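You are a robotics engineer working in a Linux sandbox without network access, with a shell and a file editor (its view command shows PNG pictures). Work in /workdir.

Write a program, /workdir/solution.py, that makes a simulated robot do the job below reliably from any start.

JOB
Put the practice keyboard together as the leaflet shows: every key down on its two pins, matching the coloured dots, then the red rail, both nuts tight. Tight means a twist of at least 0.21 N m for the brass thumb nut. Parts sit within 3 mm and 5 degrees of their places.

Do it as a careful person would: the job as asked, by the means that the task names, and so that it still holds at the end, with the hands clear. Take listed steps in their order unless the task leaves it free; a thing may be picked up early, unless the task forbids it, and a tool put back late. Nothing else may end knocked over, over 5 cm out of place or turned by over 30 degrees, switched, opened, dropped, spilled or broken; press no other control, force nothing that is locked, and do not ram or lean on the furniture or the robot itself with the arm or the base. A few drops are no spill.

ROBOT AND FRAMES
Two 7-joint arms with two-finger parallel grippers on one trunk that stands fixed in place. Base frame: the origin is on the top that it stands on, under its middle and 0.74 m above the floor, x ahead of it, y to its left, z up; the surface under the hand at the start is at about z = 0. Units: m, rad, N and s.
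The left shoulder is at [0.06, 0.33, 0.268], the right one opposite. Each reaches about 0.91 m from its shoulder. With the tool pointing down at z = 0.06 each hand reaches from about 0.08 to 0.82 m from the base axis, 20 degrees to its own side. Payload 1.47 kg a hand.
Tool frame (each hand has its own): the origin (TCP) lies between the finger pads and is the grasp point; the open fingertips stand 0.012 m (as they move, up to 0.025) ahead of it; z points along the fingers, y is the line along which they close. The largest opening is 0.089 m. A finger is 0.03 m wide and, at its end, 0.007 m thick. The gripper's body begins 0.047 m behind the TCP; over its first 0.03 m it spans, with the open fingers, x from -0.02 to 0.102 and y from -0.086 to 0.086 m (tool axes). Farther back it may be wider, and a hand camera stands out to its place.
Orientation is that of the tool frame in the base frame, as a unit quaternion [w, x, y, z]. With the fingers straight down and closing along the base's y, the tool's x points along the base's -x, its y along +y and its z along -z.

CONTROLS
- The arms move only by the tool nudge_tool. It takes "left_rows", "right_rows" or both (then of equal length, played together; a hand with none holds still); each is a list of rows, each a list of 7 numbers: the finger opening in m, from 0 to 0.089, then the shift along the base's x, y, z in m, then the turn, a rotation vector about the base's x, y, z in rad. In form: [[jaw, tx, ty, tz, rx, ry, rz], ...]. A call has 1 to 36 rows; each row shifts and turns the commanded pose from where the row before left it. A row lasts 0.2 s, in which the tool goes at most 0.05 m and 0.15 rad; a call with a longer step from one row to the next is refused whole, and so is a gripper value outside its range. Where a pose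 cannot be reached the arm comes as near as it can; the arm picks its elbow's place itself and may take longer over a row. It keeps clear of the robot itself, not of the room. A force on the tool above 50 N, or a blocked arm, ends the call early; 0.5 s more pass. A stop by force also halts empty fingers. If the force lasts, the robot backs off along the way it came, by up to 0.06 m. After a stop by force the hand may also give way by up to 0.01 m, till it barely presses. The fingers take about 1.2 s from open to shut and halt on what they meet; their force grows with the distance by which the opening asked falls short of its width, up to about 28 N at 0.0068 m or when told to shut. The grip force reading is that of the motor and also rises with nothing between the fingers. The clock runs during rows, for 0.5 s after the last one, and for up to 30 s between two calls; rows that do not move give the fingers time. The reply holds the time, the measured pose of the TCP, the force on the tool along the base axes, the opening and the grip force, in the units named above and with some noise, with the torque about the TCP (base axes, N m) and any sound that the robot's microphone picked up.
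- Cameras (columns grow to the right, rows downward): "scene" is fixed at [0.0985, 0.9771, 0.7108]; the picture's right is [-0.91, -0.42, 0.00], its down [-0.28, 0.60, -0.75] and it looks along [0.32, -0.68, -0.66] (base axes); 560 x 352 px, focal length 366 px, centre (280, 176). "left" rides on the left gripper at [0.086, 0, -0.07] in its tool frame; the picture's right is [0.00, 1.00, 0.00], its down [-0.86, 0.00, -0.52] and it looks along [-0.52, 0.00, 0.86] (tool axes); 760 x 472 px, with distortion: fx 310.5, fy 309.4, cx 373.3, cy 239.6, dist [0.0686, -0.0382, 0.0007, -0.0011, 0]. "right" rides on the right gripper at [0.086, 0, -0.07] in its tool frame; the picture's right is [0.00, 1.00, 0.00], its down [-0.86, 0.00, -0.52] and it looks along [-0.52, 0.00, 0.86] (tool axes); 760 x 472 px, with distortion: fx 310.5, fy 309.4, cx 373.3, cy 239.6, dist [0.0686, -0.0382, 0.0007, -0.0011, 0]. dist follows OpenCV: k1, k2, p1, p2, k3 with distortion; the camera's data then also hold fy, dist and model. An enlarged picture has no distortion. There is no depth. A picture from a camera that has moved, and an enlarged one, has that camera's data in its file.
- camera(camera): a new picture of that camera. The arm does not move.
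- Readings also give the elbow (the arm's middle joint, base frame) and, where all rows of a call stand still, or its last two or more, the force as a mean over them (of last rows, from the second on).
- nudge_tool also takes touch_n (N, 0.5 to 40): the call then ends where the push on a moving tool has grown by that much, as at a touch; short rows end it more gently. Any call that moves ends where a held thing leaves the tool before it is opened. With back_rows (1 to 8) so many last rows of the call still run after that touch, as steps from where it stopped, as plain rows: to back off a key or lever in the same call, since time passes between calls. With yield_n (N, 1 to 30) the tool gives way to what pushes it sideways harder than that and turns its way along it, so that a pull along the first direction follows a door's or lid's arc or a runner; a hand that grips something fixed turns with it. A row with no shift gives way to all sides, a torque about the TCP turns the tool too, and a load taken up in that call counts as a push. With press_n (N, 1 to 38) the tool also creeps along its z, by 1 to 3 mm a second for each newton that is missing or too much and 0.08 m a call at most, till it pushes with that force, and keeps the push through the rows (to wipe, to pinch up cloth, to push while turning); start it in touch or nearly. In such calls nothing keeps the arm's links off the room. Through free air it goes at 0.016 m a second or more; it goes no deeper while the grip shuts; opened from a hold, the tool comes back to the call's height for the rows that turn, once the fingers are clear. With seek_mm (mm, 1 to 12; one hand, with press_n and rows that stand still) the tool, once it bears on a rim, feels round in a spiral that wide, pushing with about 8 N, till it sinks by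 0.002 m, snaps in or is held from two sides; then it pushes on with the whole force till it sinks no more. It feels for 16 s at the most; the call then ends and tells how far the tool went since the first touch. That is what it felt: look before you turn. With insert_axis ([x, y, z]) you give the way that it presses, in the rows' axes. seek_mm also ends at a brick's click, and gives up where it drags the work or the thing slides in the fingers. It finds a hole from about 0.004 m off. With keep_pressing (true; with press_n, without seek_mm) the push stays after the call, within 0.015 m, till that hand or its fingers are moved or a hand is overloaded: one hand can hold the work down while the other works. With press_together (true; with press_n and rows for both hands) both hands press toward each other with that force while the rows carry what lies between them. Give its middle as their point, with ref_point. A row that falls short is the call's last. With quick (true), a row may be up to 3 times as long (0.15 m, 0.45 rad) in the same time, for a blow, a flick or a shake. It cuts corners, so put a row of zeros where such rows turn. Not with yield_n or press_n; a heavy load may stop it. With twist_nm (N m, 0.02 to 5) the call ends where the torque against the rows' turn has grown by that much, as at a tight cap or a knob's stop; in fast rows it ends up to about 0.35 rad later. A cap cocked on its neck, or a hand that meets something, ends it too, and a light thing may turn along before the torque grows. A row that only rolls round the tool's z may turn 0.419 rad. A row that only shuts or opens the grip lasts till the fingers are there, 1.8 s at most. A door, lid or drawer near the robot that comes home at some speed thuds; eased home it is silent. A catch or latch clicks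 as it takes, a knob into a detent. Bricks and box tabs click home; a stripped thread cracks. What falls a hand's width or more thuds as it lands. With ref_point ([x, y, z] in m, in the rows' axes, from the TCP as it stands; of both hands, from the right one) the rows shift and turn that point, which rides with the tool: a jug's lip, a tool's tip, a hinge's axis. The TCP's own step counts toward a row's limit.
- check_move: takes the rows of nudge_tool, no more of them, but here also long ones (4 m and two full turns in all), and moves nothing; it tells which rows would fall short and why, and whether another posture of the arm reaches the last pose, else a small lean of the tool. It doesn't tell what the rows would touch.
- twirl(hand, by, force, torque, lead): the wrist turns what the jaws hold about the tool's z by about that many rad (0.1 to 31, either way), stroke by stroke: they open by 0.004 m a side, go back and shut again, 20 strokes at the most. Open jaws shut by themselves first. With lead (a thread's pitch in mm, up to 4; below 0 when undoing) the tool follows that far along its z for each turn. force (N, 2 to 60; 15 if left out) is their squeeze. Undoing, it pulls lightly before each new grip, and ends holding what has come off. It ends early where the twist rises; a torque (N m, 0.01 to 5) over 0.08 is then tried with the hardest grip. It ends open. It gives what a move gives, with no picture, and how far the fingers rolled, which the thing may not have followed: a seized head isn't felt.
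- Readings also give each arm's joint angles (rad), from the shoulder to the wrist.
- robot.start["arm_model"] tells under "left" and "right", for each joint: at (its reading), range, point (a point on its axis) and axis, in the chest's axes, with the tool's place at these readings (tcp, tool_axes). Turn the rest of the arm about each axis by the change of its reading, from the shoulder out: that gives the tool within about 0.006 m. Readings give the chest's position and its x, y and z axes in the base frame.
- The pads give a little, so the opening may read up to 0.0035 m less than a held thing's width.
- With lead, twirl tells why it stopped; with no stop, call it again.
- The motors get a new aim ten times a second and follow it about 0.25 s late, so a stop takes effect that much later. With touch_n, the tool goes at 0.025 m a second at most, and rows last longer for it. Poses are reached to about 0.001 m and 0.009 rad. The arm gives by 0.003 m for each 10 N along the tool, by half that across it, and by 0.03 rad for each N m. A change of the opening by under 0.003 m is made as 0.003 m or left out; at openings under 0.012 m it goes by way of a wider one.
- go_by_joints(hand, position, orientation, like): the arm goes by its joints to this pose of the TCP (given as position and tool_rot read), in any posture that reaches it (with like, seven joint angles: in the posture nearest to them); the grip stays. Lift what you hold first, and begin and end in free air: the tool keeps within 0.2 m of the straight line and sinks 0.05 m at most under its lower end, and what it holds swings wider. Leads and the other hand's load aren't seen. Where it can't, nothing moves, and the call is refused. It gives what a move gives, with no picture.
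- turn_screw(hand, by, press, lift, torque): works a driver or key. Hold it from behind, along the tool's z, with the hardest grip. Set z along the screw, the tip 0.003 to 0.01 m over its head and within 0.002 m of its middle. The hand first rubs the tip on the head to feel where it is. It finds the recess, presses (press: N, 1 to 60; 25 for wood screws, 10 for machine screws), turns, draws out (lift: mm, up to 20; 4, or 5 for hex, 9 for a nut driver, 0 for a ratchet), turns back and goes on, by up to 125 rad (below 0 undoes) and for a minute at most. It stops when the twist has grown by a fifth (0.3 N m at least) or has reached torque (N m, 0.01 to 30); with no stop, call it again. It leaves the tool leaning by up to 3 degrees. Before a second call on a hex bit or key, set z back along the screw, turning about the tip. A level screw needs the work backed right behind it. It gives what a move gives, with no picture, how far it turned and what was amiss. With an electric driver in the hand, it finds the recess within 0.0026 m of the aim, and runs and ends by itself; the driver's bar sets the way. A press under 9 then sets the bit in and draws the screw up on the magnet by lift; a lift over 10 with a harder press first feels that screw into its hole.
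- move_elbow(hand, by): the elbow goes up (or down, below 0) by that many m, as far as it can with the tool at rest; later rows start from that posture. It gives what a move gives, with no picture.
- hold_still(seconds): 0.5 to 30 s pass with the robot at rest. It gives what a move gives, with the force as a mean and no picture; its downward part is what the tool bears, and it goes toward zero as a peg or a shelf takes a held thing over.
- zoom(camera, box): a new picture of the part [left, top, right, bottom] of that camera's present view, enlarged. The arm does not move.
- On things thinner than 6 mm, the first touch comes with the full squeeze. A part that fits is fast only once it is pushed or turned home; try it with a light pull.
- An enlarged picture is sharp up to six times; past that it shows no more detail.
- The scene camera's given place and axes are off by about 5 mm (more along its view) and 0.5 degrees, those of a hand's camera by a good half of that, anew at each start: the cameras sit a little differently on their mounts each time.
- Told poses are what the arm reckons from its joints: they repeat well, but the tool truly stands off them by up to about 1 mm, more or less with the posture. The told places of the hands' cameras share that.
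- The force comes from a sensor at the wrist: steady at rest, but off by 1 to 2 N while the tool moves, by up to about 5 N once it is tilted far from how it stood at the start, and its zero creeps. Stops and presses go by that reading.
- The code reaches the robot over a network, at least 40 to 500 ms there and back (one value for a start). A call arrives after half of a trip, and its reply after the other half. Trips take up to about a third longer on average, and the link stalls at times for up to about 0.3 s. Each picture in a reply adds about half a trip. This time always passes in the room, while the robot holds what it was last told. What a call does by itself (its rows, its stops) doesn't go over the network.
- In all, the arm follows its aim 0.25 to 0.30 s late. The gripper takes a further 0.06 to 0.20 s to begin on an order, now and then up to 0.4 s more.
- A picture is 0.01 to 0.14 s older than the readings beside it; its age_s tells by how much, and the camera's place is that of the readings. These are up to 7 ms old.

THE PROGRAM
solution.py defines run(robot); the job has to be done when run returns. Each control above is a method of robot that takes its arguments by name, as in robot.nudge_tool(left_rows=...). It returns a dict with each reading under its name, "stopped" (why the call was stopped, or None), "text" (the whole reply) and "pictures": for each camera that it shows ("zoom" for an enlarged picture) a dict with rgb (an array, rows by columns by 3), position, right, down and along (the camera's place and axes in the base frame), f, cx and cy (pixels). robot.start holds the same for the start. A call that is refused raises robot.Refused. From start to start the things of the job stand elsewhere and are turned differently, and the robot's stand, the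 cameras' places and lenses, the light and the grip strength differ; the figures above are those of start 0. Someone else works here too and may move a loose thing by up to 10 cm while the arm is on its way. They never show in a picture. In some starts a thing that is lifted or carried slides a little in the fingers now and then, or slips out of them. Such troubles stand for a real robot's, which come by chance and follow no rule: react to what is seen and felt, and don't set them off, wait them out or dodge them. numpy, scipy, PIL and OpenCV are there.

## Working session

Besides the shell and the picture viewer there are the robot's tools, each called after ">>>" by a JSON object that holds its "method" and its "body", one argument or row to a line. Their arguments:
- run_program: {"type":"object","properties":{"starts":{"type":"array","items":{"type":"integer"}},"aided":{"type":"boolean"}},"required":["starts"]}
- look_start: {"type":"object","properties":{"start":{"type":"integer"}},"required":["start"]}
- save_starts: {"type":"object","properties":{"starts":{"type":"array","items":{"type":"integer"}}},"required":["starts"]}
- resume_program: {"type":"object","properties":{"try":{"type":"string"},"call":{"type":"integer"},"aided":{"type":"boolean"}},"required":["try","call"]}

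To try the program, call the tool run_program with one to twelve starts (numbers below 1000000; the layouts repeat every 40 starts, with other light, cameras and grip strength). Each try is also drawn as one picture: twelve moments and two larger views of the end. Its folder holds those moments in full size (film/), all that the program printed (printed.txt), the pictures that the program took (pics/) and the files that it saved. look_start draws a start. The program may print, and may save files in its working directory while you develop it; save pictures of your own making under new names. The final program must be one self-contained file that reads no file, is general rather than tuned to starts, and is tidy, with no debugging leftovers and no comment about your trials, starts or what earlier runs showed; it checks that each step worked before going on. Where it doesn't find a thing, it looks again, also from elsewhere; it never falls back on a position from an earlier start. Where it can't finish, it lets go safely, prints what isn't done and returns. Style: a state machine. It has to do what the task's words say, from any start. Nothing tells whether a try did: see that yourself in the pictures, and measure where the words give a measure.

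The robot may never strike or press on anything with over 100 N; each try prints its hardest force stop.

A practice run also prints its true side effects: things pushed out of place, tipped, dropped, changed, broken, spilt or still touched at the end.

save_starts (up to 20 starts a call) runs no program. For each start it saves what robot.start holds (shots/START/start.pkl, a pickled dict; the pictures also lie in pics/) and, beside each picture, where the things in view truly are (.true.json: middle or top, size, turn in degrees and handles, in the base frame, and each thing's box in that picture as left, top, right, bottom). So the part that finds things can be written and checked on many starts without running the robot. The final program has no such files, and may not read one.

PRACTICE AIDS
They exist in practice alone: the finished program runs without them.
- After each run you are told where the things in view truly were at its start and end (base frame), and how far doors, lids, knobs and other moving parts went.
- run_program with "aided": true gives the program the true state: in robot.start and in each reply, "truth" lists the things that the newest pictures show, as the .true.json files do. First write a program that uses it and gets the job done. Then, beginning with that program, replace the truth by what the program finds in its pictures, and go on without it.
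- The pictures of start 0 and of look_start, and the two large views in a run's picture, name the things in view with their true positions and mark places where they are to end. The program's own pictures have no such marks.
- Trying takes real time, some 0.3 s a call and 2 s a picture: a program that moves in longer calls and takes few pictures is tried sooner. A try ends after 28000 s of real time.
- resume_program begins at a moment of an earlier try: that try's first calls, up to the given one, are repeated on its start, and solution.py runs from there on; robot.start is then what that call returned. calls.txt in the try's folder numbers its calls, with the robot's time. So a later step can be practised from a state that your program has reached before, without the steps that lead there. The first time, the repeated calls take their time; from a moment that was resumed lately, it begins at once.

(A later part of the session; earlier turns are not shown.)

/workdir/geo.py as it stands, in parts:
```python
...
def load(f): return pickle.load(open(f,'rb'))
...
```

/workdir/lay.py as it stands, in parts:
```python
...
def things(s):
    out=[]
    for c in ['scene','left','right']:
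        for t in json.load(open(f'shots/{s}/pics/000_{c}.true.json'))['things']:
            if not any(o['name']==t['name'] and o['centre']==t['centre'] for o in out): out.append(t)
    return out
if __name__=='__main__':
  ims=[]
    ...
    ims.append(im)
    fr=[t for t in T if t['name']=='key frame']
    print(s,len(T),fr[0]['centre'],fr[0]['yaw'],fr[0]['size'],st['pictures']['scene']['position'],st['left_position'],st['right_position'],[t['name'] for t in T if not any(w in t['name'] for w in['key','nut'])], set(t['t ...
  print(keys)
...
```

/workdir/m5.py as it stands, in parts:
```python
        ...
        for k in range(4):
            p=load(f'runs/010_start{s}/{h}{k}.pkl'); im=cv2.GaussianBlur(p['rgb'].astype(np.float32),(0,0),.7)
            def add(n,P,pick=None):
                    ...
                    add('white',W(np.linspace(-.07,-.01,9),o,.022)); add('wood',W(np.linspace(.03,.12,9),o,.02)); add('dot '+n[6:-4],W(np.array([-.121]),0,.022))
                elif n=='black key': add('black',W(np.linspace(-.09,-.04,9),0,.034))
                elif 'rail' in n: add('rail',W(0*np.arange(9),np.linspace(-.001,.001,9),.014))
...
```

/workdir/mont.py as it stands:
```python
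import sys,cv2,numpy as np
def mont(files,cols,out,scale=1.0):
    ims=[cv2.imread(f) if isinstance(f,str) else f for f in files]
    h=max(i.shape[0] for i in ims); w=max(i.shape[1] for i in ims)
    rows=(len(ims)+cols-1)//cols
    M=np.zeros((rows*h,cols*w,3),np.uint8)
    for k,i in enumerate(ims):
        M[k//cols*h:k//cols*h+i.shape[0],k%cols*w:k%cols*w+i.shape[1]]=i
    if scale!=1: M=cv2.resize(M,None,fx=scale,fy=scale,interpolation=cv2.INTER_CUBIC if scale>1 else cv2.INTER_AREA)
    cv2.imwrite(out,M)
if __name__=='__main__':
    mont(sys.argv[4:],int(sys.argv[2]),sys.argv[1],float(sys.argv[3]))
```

```bash
mkdir -p /workdir/src; cd /workdir; cat > src/a_base.py <<'E'
"""Assembles the practice keyboard: white keys, black keys, stop rail, thumb nuts.

Parts are located by fitting their outlines to the hand cameras' pictures. Each
one is measured again in the fingers, in the same picture as the frame, before
it is lowered on its pins. `Assembly` at the end of the file is the state machine.
"""
import itertools
from dataclasses import dataclass, field

import cv2
import numpy as np
from scipy.ndimage import map_coordinates
from scipy.spatial.transform import Rotation

MM = 1e-3


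# ---------------------------------------------------------------- poses

def pose(position=(0, 0, 0), yaw=0.0, pitch=0.0, roll=0.0):
    """A 4x4 transform from a position and turns about z, then y, then x."""
    out = np.eye(4)
    out[:3, :3] = Rotation.from_euler("ZYX", [yaw, pitch, roll]).as_matrix()
    out[:3, 3] = position
    return out


def twist(six):
    """A 4x4 transform from a shift and a rotation vector."""
    out = np.eye(4)
    out[:3, :3] = Rotation.from_rotvec(six[3:6]).as_matrix()
    out[:3, 3] = six[:3]
    return out


def untwist(transform):
    return np.r_[transform[:3, 3], Rotation.from_matrix(transform[:3, :3]).as_rotvec()]


def inverse(transform):
    out = np.eye(4)
    out[:3, :3] = transform[:3, :3].T
    out[:3, 3] = -transform[:3, :3].T @ transform[:3, 3]
    return out


def apply(transform, points):
    return np.asarray(points, float) @ transform[:3, :3].T + transform[:3, 3]


def heading(transform):
    """The direction of a pose's x axis, seen from above."""
    return float(np.arctan2(transform[1, 0], transform[0, 0]))


def raised(transform, height):
    return pose((0, 0, height)) @ transform


def wrap(angle):
    return (angle + np.pi) % (2 * np.pi) - np.pi


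def unit(vectors):
    return vectors / np.maximum(np.linalg.norm(vectors, axis=-1, keepdims=True), 1e-12)


# A "hand" pose is the tool's pose with x and z reversed: z points up the fingers,
# x from the camera's side to the far side, and the fingers close along y.
TOOL_TO_HAND = np.diag([-1.0, 1.0, -1.0, 1.0])


def fingertip(opening):
    """How far the fingertips stand below the TCP at this opening."""
    return float(np.interp(opening, [0, 0.02, 0.036, 0.06, 0.089], [0.025, 0.025, 0.0245, 0.021, 0.012]))

E
cat > src/b_shapes.py <<'E'

# ---------------------------------------------------------------- the parts' shapes

# Ranges of brightness, log(red / green) and log(green / blue).
MATERIALS = {
    "white": ((105, 300), (-0.06, 0.10), (-0.05, 0.17)),
    "wood": ((55, 300), (0.02, 0.30), (0.20, 0.72)),
    "black": ((0, 62), (-0.2, 0.2), (-0.2, 0.2)),
    "table": ((40, 300), (-0.16, 0.05), (-0.16, 0.10)),
    "brass": ((45, 240), (0.10, 0.45), (0.62, 2.2)),
    "rail": ((45, 200), (0.68, 1.5), (-0.05, 0.36)),
    "green felt": ((25, 190), (-1.1, -0.36), (0.18, 0.7)),
    "red felt": ((45, 200), (0.72, 1.7), (-0.15, 0.3)),
    "red": ((60, 200), (0.85, 1.9), (-0.1, 0.4)),
    "orange": ((80, 230), (0.30, 0.72), (0.75, 2.4)),
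    "yellow": ((90, 240), (-0.05, 0.20), (0.95, 3.5)),
    "green": ((65, 210), (-1.4, -0.5), (0.55, 1.4)),
    "cyan": ((80, 240), (-2.5, -0.5), (-0.2, 0.15)),
    "blue": ((55, 210), (-0.8, -0.15), (-1.2, -0.5)),
    "purple": ((65, 230), (0.45, 1.2), (-1.4, -0.55)),
    "pink": ((110, 250), (0.22, 0.58), (-0.34, -0.05)),
    "any": ((0, 300), (-9, 9), (-9, 9)),
}
MATERIAL_NAMES = list(MATERIALS)
MATERIAL_RANGES = np.array(list(MATERIALS.values()), float)
UP = (0, 0, 1)


class Shape:
    """A rigid part, given in mm: outlines of its faces, colour marks and solid boxes."""

    def __init__(self):
        self.rim = np.zeros((0, 11))    # point, tangent, face normal, material, face breadth
        self.marks = []                 # (points, face normal, material, expected or not)
        self.boxes = []                 # (low corner, high corner)

    def _add_rim(self, points, tangents, normal, material, breadth):
        rows = np.zeros((len(points), 11))
        rows[:, :3], rows[:, 3:6], rows[:, 6:9] = points * MM, tangents, normal
        rows[:, 9], rows[:, 10] = MATERIAL_NAMES.index(material), breadth * MM
        self.rim = np.vstack([self.rim, rows])

    def face(self, corners, material, breadth, skip=()):
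        """A flat face; its corners run anticlockwise as seen from outside."""
        corners = np.array(corners, float)
        following = np.roll(corners, -1, 0)
        normal = unit(np.cross(corners, following).sum(0))
        for side, (a, b) in enumerate(zip(corners, following)):
            length = np.linalg.norm(b - a)
            if length < 3 or side in skip:
                continue
            count = int(max(3, length / 5))
            margin = min(0.35, 2.5 / length)
            share = np.linspace(margin, 1 - margin, count)[:, None]
            self._add_rim(a + share * (b - a), unit(b - a), normal, material, breadth)

    def top(self, x0, x1, y0, y1, z, material, skip=()):
        corners = [(x0, y0, z), (x1, y0, z), (x1, y1, z), (x0, y1, z)]
        self.face(corners, material, min(x1 - x0, y1 - y0), skip)

    def flank(self, x0, x1, y, z0, z1, side, material):
        """An upright face that looks along +y (side 1) or -y (side -1)."""
        corners = [(x0, y, z0), (x0, y, z1), (x1, y, z1), (x1, y, z0)]
        self.face(corners[::side], material, z1 - z0)

    def disc(self, x, y, z, radius, material, count=16):
        angle = np.arange(count) * 2 * np.pi / count
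        ring = np.c_[np.cos(angle), np.sin(angle), 0 * angle]
        self._add_rim((x, y, z) + radius * ring, np.cross(UP, ring), UP, material, 2 * radius)

    def mark(self, points, material, expected=True, normal=UP):
        points = np.array(points, float).reshape(-1, 3) * MM
        self.marks.append((points, np.array(normal, float), material, expected))

    def box(self, x0, x1, y0, y1, z0, z1):
        self.boxes.append((np.array([x0, y0, z0]) * MM, np.array([x1, y1, z1]) * MM))


def grid(xs, ys, zs):
    return list(itertools.product(np.atleast_1d(xs), np.atleast_1d(ys), np.atleast_1d(zs)))


def ring(radius, z, count=8, centre=(0, 0)):
    angle = np.arange(count) * 2 * np.pi / count
    return np.c_[centre[0] + radius * np.cos(angle), centre[1] + radius * np.sin(angle), np.full(count, z)]


# The frame, in mm: x from its front to its back, y to the left, z up from the table.
NOTES = ["C", "D", "E", "F", "G", "A", "B", "top C"]
COLOURS = ["red", "orange", "yellow", "green", "cyan", "blue", "purple", "pink"]
HEAD_Y = 82.25 - 23.5 * np.arange(8)
LANE_Y = np.r_[94 - 14.1 * (np.arange(5) + 0.5), 23.5 - 94 / 7 * (np.arange(7) + 0.5), -82.25]
WHITE_Y, BLACK_Y = LANE_Y[[0, 2, 4, 5, 7, 9, 11, 12]], LANE_Y[[1, 3, 6, 8, 10]]
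WHITE_WIDTH = [12.9] * 3 + [12.23] * 4 + [22.3]
BLACK_WIDTH = 11.8
DOTS_X, WHITE_FRONT_X, BLACK_FRONT_X, WHITE_PIN_X, BLACK_PIN_X = -139.6, -104.2, -58.2, 16.9, 33.9
FELT_Z, PIN_TIP_Z, CHEEK_Z = 30.0, 61.5, 57.0
STUD_X, STUD_Y, STUD_TIP_Z = 82.0, 105.0, 83.0


def frame_shape():
    shape = Shape()
    for y, colour in zip(HEAD_Y, COLOURS):
        shape.disc(DOTS_X, y, 35.3, 6.5, colour)
        shape.mark(ring(2.5, 35.3, 4, (DOTS_X, y)), colour)
    shape.mark(grid(DOTS_X, HEAD_Y[1:] + 11.75, 35), "white", expected=False)
    for x, ys in ((WHITE_FRONT_X, HEAD_Y), (BLACK_FRONT_X, BLACK_Y)):
        for y in ys:
            shape.disc(x, y, 19.3, 8.8, "green felt", 12)
    for x, ys in ((WHITE_PIN_X, WHITE_Y), (BLACK_PIN_X, BLACK_Y)):
        for y in ys:
            shape.disc(x, y, 29.5, 5.1, "red felt", 8)
    shape.box(-147, -132, -96, 96, 0, 35)
    for y0, y1 in ((96, 113), (-113, -96)):
        shape.box(-150, -60, y0, y1, 0, 46)
        shape.box(-60, 150, y0, y1, 0, CHEEK_Z)
    return shape


def key_tail(shape, x0, x1, half):
    """The bare wooden tail with the balance slot, which is a key's origin."""
    shape.top(x0, x1, -half, half, 20, "wood", skip=(3,))
    shape.top(-3.3, 3.3, -2.3, 2.3, 20, "any")
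    shape.mark(grid(np.linspace(10, x1 - 5, 8), (-2.5, 2.5), 20), "wood")
    shape.mark(grid(x1 + 16, 0, 20), "wood", expected=False)
    shape.box(x0, x1, -half, half, 0, 20)


def white_key_shape(index):
    shape = Shape()
    half, mid = WHITE_WIDTH[index] / 2, HEAD_Y[index] - WHITE_Y[index]
    low, high = mid - 11.15, mid + 11.15
    outline = [(-145, low), (-97, low), (-97, -half), (-10, -half), (-10, half), (-97, half), (-97, high), (-145, high)]
    shape.face([(x, y, 22) for x, y in outline], "white", 2 * half)
    shape.disc(-131, mid, 22, 7.3, COLOURS[index])
    shape.mark(ring(3, 22, 4, (-131, mid)), COLOURS[index])
    shape.mark(grid(np.linspace(-92, -15, 6), (3.5 - half, half - 3.5), 22), "white")
    key_tail(shape, -10, 125, half)
    for side, y in ((1, high), (-1, low)):
        shape.flank(-97, 125, side * half, 0, 20, side, "wood")
        shape.flank(-145, -97, y, 0, 20, side, "wood")
    shape.box(-145, -97, low, high, 0, 22)
    shape.box(-97, -10, -half, half, 0, 22)
    return shape


def black_key_shape():
    shape = Shape()
    half, crown = BLACK_WIDTH / 2, 4.7
    shape.top(-106, -27, -crown, crown, 34, "black")
    shape.mark(grid(np.linspace(-101, -32, 6), (-2, 2), 34), "black")
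    key_tail(shape, -27, 108, half)
    for side in (1, -1):
        slope = [(-111, side * half, 20), (-106, side * crown, 34), (-27, side * crown, 34), (-27, side * half, 20)]
        shape.face(slope[::side], "black", 14)
        shape.flank(-111, 108, side * half, 0, 20, side, "wood")
    shape.box(-111, -27, -half, half, 0, 20)
    shape.box(-107, -27, -crown - 0.5, crown + 0.5, 20, 34)
    return shape


def rail_shape():
    shape = Shape()
    shape.top(-113, 113, -11, 11, 14, "rail")
    shape.mark(grid(np.linspace(-95, 95, 9), (-7, 7), 14), "rail")
    shape.mark(grid((-128, 128), 0, 14), "rail", expected=False)
    shape.mark(grid((-60, 0, 60), (-26, 26), 14), "rail", expected=False)
    for side in (1, -1):
        shape.disc(side * STUD_Y, 0, 14, 3.5, "any")
        shape.flank(-113, 113, side * 11, 0, 14, side, "rail")
    shape.box(-113, 113, -11, 11, 0, 14)
    return shape


def nut_shape():
    shape = Shape()
    shape.disc(0, 0, 16, 13.7, "brass", 32)
    shape.disc(0, 0, 16, 3.1, "any", 12)
    shape.mark(ring(9, 16), "brass")
    shape.mark(ring(27, 16), "brass", expected=False)
    shape.mark([(0, 0, 16)], "brass", expected=False)
    shape.box(-10, 10, -10, 10, 0, 16)
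    return shape


SHAPES = {note: white_key_shape(i) for i, note in enumerate(NOTES)}
SHAPES.update(black=black_key_shape(), rail=rail_shape(), nut=nut_shape(), frame=frame_shape())

E
cat > src/c_vision.py <<'E'

# ---------------------------------------------------------------- seeing

CAMERA_ON_HAND = pose((-0.086, 0, 0.07), pitch=-0.545) @ np.array(
    [[0, 1, 0, 0], [1, 0, 0, 0], [0, 0, -1, 0], [0, 0, 0, 1]], float)


def colour_features(rgb):
    rgb = rgb + 4
    return np.stack([rgb.mean(-1), np.log(rgb[..., 0] / rgb[..., 1]), np.log(rgb[..., 1] / rgb[..., 2])], -1)


def likeness(features, ranges):
    """1 for colours within a material's ranges, fading to 0 outside them."""
    excess = np.maximum(np.maximum(ranges[..., 0] - features, features - ranges[..., 1]), 0)
    return np.exp(-((excess / (18, 0.07, 0.07)) ** 2).sum(-1))


def hidden(points, eye, boxes):
    """Which points have one of the boxes between themselves and the eye."""
    out = np.zeros(len(points), bool)
    ray = eye - points
    ray[np.abs(ray) < 1e-9] = 1e-9
    for low, high in boxes:
        a, b = (low + 0.3 * MM - points) / ray, (high - 0.3 * MM - points) / ray
        enter, leave = np.minimum(a, b).max(1), np.maximum(a, b).min(1)
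        out |= (enter < leave) & (leave > 0) & (enter < 1)
    return out


class View:
    """One picture of a hand camera."""

    def __init__(self, picture, opening, mount_error):
        self.rgb = cv2.GaussianBlur(np.asarray(picture["rgb"], np.float32), (0, 0), 0.6)
        self.focal = np.array([picture["f"], picture.get("fy", picture["f"])], float)
        self.centre = np.array([picture["cx"], picture["cy"]], float)
        self.distortion = np.array(picture.get("dist", np.zeros(5)), float)
        self.told = np.eye(4)
        axes = np.array([picture["right"], picture["down"], picture["along"]], float).T
        self.told[:3, :3] = Rotation.from_matrix(axes).as_matrix()
        self.told[:3, 3] = picture["position"]
        self.camera = self.told @ twist(mount_error)
        self.clear = self._clear_of_fingers(opening)
        self._likeness = {}

    def pixels(self, points):
        """Where points, given in the camera's frame, lie in the picture."""
        depth = np.maximum(points[..., 2], 1e-3)
        x, y = np.clip(points[..., 0] / depth, -1.7, 1.7), np.clip(points[..., 1] / depth, -1.1, 1.1)
        k1, k2, p1, p2, k3 = self.distortion
        r2 = np.minimum(x * x + y * y, 2.6)
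        gain = 1 + r2 * (k1 + r2 * (k2 + r2 * k3))
        bent = np.stack([x * gain + 2 * p1 * x * y + p2 * (r2 + 2 * x * x),
                         y * gain + p1 * (r2 + 2 * y * y) + 2 * p2 * x * y], -1)
        return bent * self.focal + self.centre

    def _clear_of_fingers(self, opening):
        clear = np.ones(self.rgb.shape[:2], np.uint8)
        to_camera = inverse(self.camera) @ self.told @ inverse(CAMERA_ON_HAND)
        inner, tip = opening / 2 / MM, -fingertip(opening) / MM
        finger = grid((-17, 17), (inner + 0.5, inner + 10), tip - 2) + grid((-17, 17), (inner + 0.5, inner + 18), 25)
        link = grid((-19, 19), (inner + 2, inner + 25), 12) + grid((-19, 19), (min(inner + 2, 22), 62), 50)
        for side, corners in itertools.product((1, -1), (finger, link)):
            outline = self.pixels(apply(to_camera, np.array(corners) * (MM, side * MM, MM)))
            cv2.fillConvexPoly(clear, cv2.convexHull(outline.astype(np.int32)), 0)
        clear[:3], clear[-3:], clear[:, :3], clear[:, -3:] = 0, 0, 0, 0
        return clear.astype(bool)

    def _cells(self, pixels):
        rows, columns = self.clear.shape
        return (np.clip(np.rint(pixels[..., 1]).astype(int), 0, rows - 1),
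                np.clip(np.rint(pixels[..., 0]).astype(int), 0, columns - 1))

    def shows(self, pixels):
        return self.clear[self._cells(pixels)]

    def colours(self, pixels):
        where = [pixels[..., 1], pixels[..., 0]]
        return np.stack([map_coordinates(self.rgb[..., k], where, order=1, mode="nearest") for k in range(3)], -1)

    def material(self, name, points):
        """For points in the base frame: their likeness to a material, and whether they are in view."""
        if name not in self._likeness:
            self._likeness[name] = likeness(colour_features(self.rgb), np.array(MATERIALS[name], float))
        cells = self._cells(self.pixels(apply(inverse(self.camera), points)))
        return self._likeness[name][cells], self.clear[cells]


def edge_candidates(view, shape, relative, reach, screens):
    """Looks across a shape's outlines for colour steps.

    `relative` takes the shape into the camera's frame; `screens` are (shape, pose in the
    camera's frame) of things that may hide it. Returns the visible rim rows, their pixels
    and outward directions, and for each the three best steps' offsets and strengths.
    """
    rim, eye = shape.rim, inverse(relative)[:3, 3]
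    rim = rim[(unit(eye - rim[:, :3]) * rim[:, 6:9]).sum(1) > 0.1]
    rim = rim[~hidden(rim[:, :3], eye, shape.boxes)]
    for screen, where in screens:
        to_screen = inverse(where)
        rim = rim[~hidden(apply(to_screen @ relative, rim[:, :3]), to_screen[:3, 3], screen.boxes)]
    points = apply(relative, rim[:, :3])
    at = view.pixels(points)
    along = view.pixels(apply(relative, rim[:, :3] + MM * rim[:, 3:6])) - at
    inward = view.pixels(apply(relative, rim[:, :3] + MM * np.cross(rim[:, 6:9], rim[:, 3:6]))) - at
    across = unit(along)[:, ::-1] * (1, -1)
    depth = (inward * across).sum(1)
    across *= -np.sign(depth)[:, None]
    keep = view.shows(at) & view.shows(at + 2 * across) & (np.abs(depth) * rim[:, 10] / MM > 2.4)
    rim, at, along, across, points = rim[keep], at[keep], along[keep], across[keep], points[keep]
    if not len(rim):
        return rim, at, across, np.zeros((0, 3)), np.zeros((0, 3))

    limit = np.maximum(reach * view.focal[0] / points[:, 2], 1.5)
    offsets = np.arange(-int(2 * limit.max()) - 6, int(2 * limit.max()) + 7) / 2
    line = at[:, None] + offsets[:, None] * across[:, None]
    profile = np.mean([view.colours(line + shift * along[:, None]) for shift in (-0.6, 0, 0.6)], 0)
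    step = np.linalg.norm(profile[:, 6:-2] - profile[:, 2:-6], axis=-1)
    level = (profile[:, 6:-2] + profile[:, 2:-6]).mean(-1) / 2 + 25
    inside = likeness(colour_features(profile[:, :-8]), MATERIAL_RANGES[rim[:, 9].astype(int)][:, None])
    before, here, after = step[:, :-2], step[:, 1:-1], step[:, 2:]
    place = offsets[5:-5] + 0.25 * (before - after) / np.minimum(before - 2 * here + after, -1e-6)
    strength = np.clip((here / level[:, 1:-1] - 0.06) / 0.3, 0, 1) * (0.1 + 0.9 * inside[:, 1:-1])
    strength *= (here >= before) & (here > after) & (np.abs(place) <= limit[:, None])
    best = np.argsort(-strength, 1)[:, :3]
    return rim, at, across, np.take_along_axis(place, best, 1), np.take_along_axis(strength, best, 1)


def align(views, shape, relatives, spread, reach, screens=()):
    """Finds the parameters that lay a shape's outlines on the pictures' edges.

    `relatives(parameters)` gives the shape's pose in each view's camera frame, and `spread`
    how far each parameter is expected to lie from zero. Returns the parameters, the share
    of the upper outlines that met an edge, and how many such points were in view.
    """
    spread = np.asarray(spread, float)
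    values, share, count = np.zeros(len(spread)), 0.0, 0
    for window in (reach, 0.6 * reach, min(0.35 * reach, 1.5 * MM), 1.0 * MM):
        now = relatives(values)
        nudged = [relatives(values + 1e-5 * axis) for axis in np.eye(len(spread))]
        found = []
        for k, view in enumerate(views):
            others = [(screen, inverse(view.camera) @ where) for screen, where in screens]
            rim, at, across, place, strength = edge_candidates(view, shape, now[k], window, others)
            slopes = [((view.pixels(apply(other[k], rim[:, :3])) - at) * across).sum(1) / 1e-5 for other in nudged]
            scale = view.focal[0] / apply(now[k], rim[:, :3])[:, 2]
            upper = rim[:, 6:9] @ (view.camera @ now[k])[2, :3] > 0.6
            found.append((np.array(slopes).T, place, strength, scale, upper))
        slopes, place, strength, scale, upper = (np.concatenate(column) for column in zip(*found))
        if upper.sum() < 8:
            return values, 0.0, 0
        change = np.zeros(len(spread))
        for narrowing in (0.7, 0.7, 0.55, 0.45, 0.35, 0.35):
            width = np.maximum(narrowing * window * scale, 0.55)[:, None]
            miss = place - (slopes @ change)[:, None]
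            vote = strength * np.exp(-0.5 * (miss / width) ** 2)
            vote /= vote.sum(1, keepdims=True) + 0.15
            vote *= np.where(upper, 1.0, 0.3)[:, None]
            normal = (slopes.T * vote.sum(1)) @ slopes + np.diag(spread ** -2.0)
            change = np.linalg.solve(normal, slopes.T @ (vote * place).sum(1) - values / spread ** 2)
        values = values + change
        near = np.abs(place - (slopes @ change)[:, None]) < np.maximum(0.45 * MM * scale, 0.9)[:, None]
        share, count = float((near & (strength > 0.2)).any(1)[upper].mean()), int(upper.sum())
    return values, share, count


@dataclass
class Sighting:
    kind: str
    pose: np.ndarray
    share: float = 0.0      # of the outline points in view, those that met an edge
    count: int = 0          # outline points in view
    colour: float = 0.0     # how well the colour marks agree
    view: View = None

    @property
    def merit(self):
        return self.share * self.colour * self.count


LYING = (0.01, 0.01, 0.0003, 0.002, 0.002, 0.08)    # spread of a thing flat on the table


def colour_match(view, shape, poses, least_shown=0.5):
    """How well a shape's colour marks agree with the picture, for each of many poses."""
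    score, shown, total = np.ones(len(poses)), 0, 0
    for points, normal, material, expected in shape.marks:
        if poses[0][2, :3] @ normal < 0.6:
            continue
        placed = np.einsum("nij,pj->npi", poses[:, :3, :3], points) + poses[:, None, :3, 3]
        like, seen = view.material(material, placed)
        agreement = (((like if expected else 1 - like) * seen).sum(1) + 0.07) / (seen.sum(1) + 0.1)
        score *= agreement if expected else 0.4 + 0.6 * agreement
        if expected:
            shown, total = shown + seen.sum(1), total + len(points)
    return score * (shown >= least_shown * total)


def refit(views, kind, guess, spread=LYING, reach=4 * MM, screens=()):
    """Fits a part, starting from a guess of its pose in the base frame."""
    shape = SHAPES[kind]
    starts = [inverse(view.camera) @ guess for view in views]
    values, share, count = align(views, shape, lambda six: [s @ twist(six) for s in starts], spread, reach, screens)
    fitted = guess @ twist(values)
    colour = max(colour_match(view, shape, fitted[None], 0.3)[0] for view in views)
    return Sighting(kind, fitted, share, count, colour, views[-1])


def rough_poses(view, kind, centre, radius, resting, most):
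    """The best few poses, by colour alone, of a part that lies within `radius` of `centre`."""
    shape = SHAPES[kind]
    marks = [m for m in shape.marks if m[3] and resting[2, :3] @ m[1] > 0.6]
    points, _, material, _ = marks[0]
    anchor = apply(resting, points.mean(0))
    steps = np.arange(-radius, radius, 2.5 * MM)
    cells = np.stack(np.meshgrid(centre[0] + steps, centre[1] + steps, anchor[2]), -1)[:, :, 0]
    like, seen = view.material(material, cells)
    like = cv2.blur((like * seen).astype(np.float32), (3, 3))
    cells = cells[like > 0.62]
    yaws = np.arange(0, 2 * np.pi, 0.03) if kind != "nut" else np.zeros(1)
    turns = np.array([pose(yaw=yaw) @ pose(-anchor) @ resting for yaw in yaws])
    probes = [(apply(resting, p[k]) - anchor, m) for p, _, m, _ in marks[::-1] for k in (-1, 0, len(p) // 2)][:7]
    cell, turn = (index.ravel() for index in np.indices((len(cells), len(yaws))))
    misses = np.zeros(len(cell))
    for offset, name in probes:
        turned = np.c_[offset[0] * np.cos(yaws) - offset[1] * np.sin(yaws),
                       offset[0] * np.sin(yaws) + offset[1] * np.cos(yaws), np.full(len(yaws), offset[2])]
        like, seen = view.material(name, cells[cell] + turned[turn])
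        misses += np.where(seen, 1 - like, 0.3)
        cell, turn, misses = cell[misses < 1.3], turn[misses < 1.3], misses[misses < 1.3]
    best = np.argsort(misses)[:60000]
    poses = turns[turn[best]]
    if not len(poses):
        return []
    poses[:, :3, 3] += cells[cell[best]]
    scores, out = colour_match(view, shape, poses, 0.7), []
    while len(out) < most and scores.max() > 0.3:
        out.append(poses[scores.argmax()])
        apart = apply(inverse(out[-1]), poses[:, :3, 3])
        parallel = poses[:, :3, 0] @ out[-1][:3, 0] > 0.9
        scores[parallel & (np.abs(apart[:, 0]) < 0.03) & (np.linalg.norm(apart[:, 1:], axis=1) < 0.012)] = 0
    return out


def detect(view, kind, centre=None, radius=0.5):
    """All parts of one kind that the picture shows lying on the table, the surest first."""
    centre = view.camera[:2, 3] if centre is None else centre
    most = {"black": 14, "nut": 8}.get(kind, 4)
    out = []
    for guess in rough_poses(view, kind, centre, radius, np.eye(4), most):
        seen = refit([view], kind, guess, reach=7 * MM)
        seen = refit([view], kind, pose((*seen.pose[:2, 3], 0), heading(seen.pose)), reach=3 * MM)
        out.append(seen)
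    return sorted(out, key=lambda seen: -seen.merit)

E
cat > dev.py <<'E'
import glob,sys,json,pickle,types,numpy as np,cv2
def build(extra=''):
    return ''.join(open(f).read() for f in sorted(glob.glob('/workdir/src/[a-y]_*.py')))+extra
S=types.ModuleType('S'); sys.modules['S']=S; exec(compile(build(),'sol','exec'),S.__dict__)
def loadpic(f):
    if f.endswith('.pkl'): return pickle.load(open(f,'rb'))
    p=json.load(open(f[:-4]+'.json')); p['rgb']=cv2.imread(f)[...,::-1].copy(); return p
def draw(view,items,scale=2,mask=False):
    im=cv2.resize(np.clip(view.rgb,0,255).astype(np.uint8)[...,::-1],None,fx=scale,fy=scale,interpolation=cv2.INTER_CUBIC)
    if mask:
        m=cv2.resize(view.clear.astype(np.uint8),None,fx=scale,fy=scale,interpolation=cv2.INTER_NEAREST)==0; im[m]=im[m]//2+np.array([0,0,90],np.uint8)
    for kind,P in items:
        rim,at,*_=S.edge_candidates(view,S.SHAPES[kind],S.inverse(view.camera)@P,.001,[])
        for u,v in at: cv2.circle(im,(int(((u+.5)*scale-.5)*16),int(((v+.5)*scale-.5)*16)),16,(255,0,255),-1,cv2.LINE_AA,4)
    return im
if __name__=='__main__':
    open('/workdir/solution.py','w').write(build(open(sys.argv[1]).read() if len(sys.argv)>1 else ''))
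E
cat > t1.py <<'E'
from dev import *
from lay import things
import time
NAME={'white c key':'C','white d key':'D','white e key':'E','white f key':'F','white g key':'G','white a key':'A','white b key':'B','white top c key':'top C','black key':'black','key stop rail':'rail','brass thumb nut':'nut','key frame':'frame'}
def truthpose(t):
    k=NAME[t['name']]; a=np.radians(t['yaw']+(0 if k=='rail' else 90))
    P=S.pose((*t['centre'][:2],0),a)
    if k in S.NOTES: i=S.NOTES.index(k); P=P@S.pose((.010,-(S.HEAD_Y[i]-S.WHITE_Y[i])/1e3,0))
    if k=='black': P=P@S.pose((.0015,0,0))
    return k,P
if __name__=='__main__':
  rows=[]
  for s in map(int,sys.argv[1:]):
    T=[truthpose(t) for t in things(s) if t['name'] in NAME]
    for h in('left','right'):
        for k in range(4):
            v=S.View(loadpic(f'runs/010_start{s}/{h}{k}.pkl'),.0888,np.zeros(6)); t0=time.time()
            for kind in S.SHAPES:
                for d in S.detect(v,kind):
                    e=[(np.linalg.norm(P[:2,3]-d.pose[:2,3]),abs(S.wrap(S.heading(P)-S.heading(d.pose))),i) for i,(kk,P) in enumerate(T) if kk==kind]
                    e=min(e) if e else (9,9,-1)
                    a=e[1] if kind not in('nut','rail') else 0
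                    rows.append((s,h,k,kind,e[0]<.008 and a<.05,e[0],e[2],d.share,d.count,d.colour,d.pose[:2,3]))
    print(s,round(time.time()-t0,1),'missing',[T[i][0] for i in range(len(T)) if not any(r[0]==s and r[4] and r[6]==i and r[7]>.6 and r[9]>.5 for r in rows)],flush=True)
  pickle.dump(rows,open(f'v/rows{sys.argv[1]}.pkl','wb'))
E
(OMP_NUM_THREADS=1 python3 t1.py 1 2 4 6 8 17 & OMP_NUM_THREADS=1 python3 t1.py 25 26 29 35 36 38; wait)
cat > t2.py <<'E'
import pickle,numpy as np
rows=pickle.load(open('v/rows1.pkl','rb'))+pickle.load(open('v/rows25.pkl','rb'))
for g in ['white','black','rail','nut','frame']:
    R=[r for r in rows if (r[3]==g or g=='white' and r[3] not in('black','rail','nut','frame'))]
    ok=np.array([[r[7],r[8],r[9],r[5]*1e3] for r in R if r[4]])
    print(g,len(ok),'pct 2,10,50',np.round(np.percentile(ok,[2,10,50],axis=0),2).T.tolist())
    bad=sorted([r for r in R if not r[4]],key=lambda r:-r[7]*r[9])
    print('  bad',len(bad),[(r[0],r[1][0],r[2],r[3],round(r[5]*1e3),round(r[7],2),r[8],round(float(r[9]),2)) for r in bad[:(8 if g!='nut' else 60)] if g!='nut' or r[7]*r[9]<.6][:10])
E
python3 t2.py
```

```text
25 0.7 missing []
1 1.0 missing ['D', 'G', 'nut']
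26 1.2 missing []
2 1.1 missing ['F', 'B']
29 0.8 missing []
4 1.0 missing ['top C']
6 1.0 missing []
35 1.3 missing []
8 1.2 missing ['black']
36 1.0 missing []
17 1.3 missing ['black']
38 1.1 missing []
white 233 pct 2,10,50 [[0.87, 0.92, 0.97], [124.0, 139.2, 147.0], [0.74, 0.81, 0.97], [0.59, 1.48, 3.36]]
  bad 405 [(6, 'l', 1, 'F', 8, 0.98, 147, 0.97), (6, 'l', 1, 'E', 8, 0.96, 147, 0.97), (36, 'r', 2, 'F', 10, 0.96, 147, 0.97), (4, 'l', 0, 'top C', 8, 0.95, 146, 0.97), (1, 'r', 2, 'A', 8, 0.94, 150, 0.97), (4, 'l', 0, 'B', 11, 0.93, 147, 0.97), (36, 'r', 1, 'E', 9, 0.93, 147, 0.97), (4, 'l', 1, 'B', 11, 0.93, 147, 0.97)]
black 154 pct 2,10,50 [[0.71, 0.82, 0.94], [84.06, 96.3, 105.0], [0.74, 0.85, 0.98], [1.07, 1.59, 3.66]]
  bad 1046 [(1, 'r', 1, 'black', 11, 1.0, 78, 0.97), (1, 'r', 2, 'black', 9, 0.96, 105, 0.98), (26, 'l', 2, 'black', 9, 0.96, 95, 0.98), (1, 'l', 0, 'black', 12, 0.96, 104, 0.97), (1, 'r', 1, 'black', 9, 0.96, 105, 0.96), (4, 'l', 1, 'black', 11, 0.94, 105, 0.98), (4, 'l', 0, 'black', 12, 0.94, 105, 0.98), (1, 'l', 1, 'black', 11, 0.94, 105, 0.97)]
rail 35 pct 2,10,50 [[0.74, 0.78, 0.9], [113.68, 130.0, 130.0], [0.98, 0.99, 0.99], [0.83, 2.57, 4.9]]
  bad 86 [(26, 'l', 0, 'rail', 9, 0.96, 130, 0.99), (26, 'l', 0, 'rail', 9, 0.96, 130, 0.99), (8, 'l', 0, 'rail', 9, 0.93, 130, 0.99), (8, 'l', 0, 'rail', 9, 0.93, 130, 0.99), (17, 'l', 0, 'rail', 8, 0.84, 130, 0.99), (35, 'r', 0, 'rail', 11, 0.79, 130, 0.99), (17, 'l', 0, 'rail', 14, 0.78, 130, 0.99), (29, 'l', 0, 'rail', 11, 0.77, 130, 0.99)]
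nut 27 pct 2,10,50 [[0.64, 0.85, 0.95], [40.16, 44.0, 44.0], [0.44, 0.52, 0.88], [2.08, 2.13, 3.17]]
  bad 540 [(2, 'r', 0, 'nut', 205, 1.0, 44, 0.53), (1, 'l', 0, 'nut', 65, 1.0, 44, 0.45), (35, 'r', 1, 'nut', 232, 0.57, 44, 0.8), (25, 'r', 0, 'nut', 410, 1.0, 44, 0.45), (25, 'l', 0, 'nut', 410, 1.0, 44, 0.44), (17, 'l', 2, 'nut', 1285, 0.57, 37, 0.76), (17, 'l', 1, 'nut', 1081, 0.66, 44, 0.65), (17, 'l', 2, 'nut', 1305, 0.7, 44, 0.53), (8, 'l', 1, 'nut', 352, 0.55, 44, 0.65), (17, 'r', 3, 'nut', 525, 0.61, 44, 0.57)]
frame 45 pct 2,10,50 [[0.63, 0.7, 0.82], [254.92, 344.0, 384.0], [0.66, 0.77, 0.94], [1.04, 1.47, 4.18]]
  bad 2 [(35, 'r', 1, 'frame', 9, 0.5, 378, 0.78), (35, 'r', 0, 'frame', 8, 0.5, 221, 0.66)]
```

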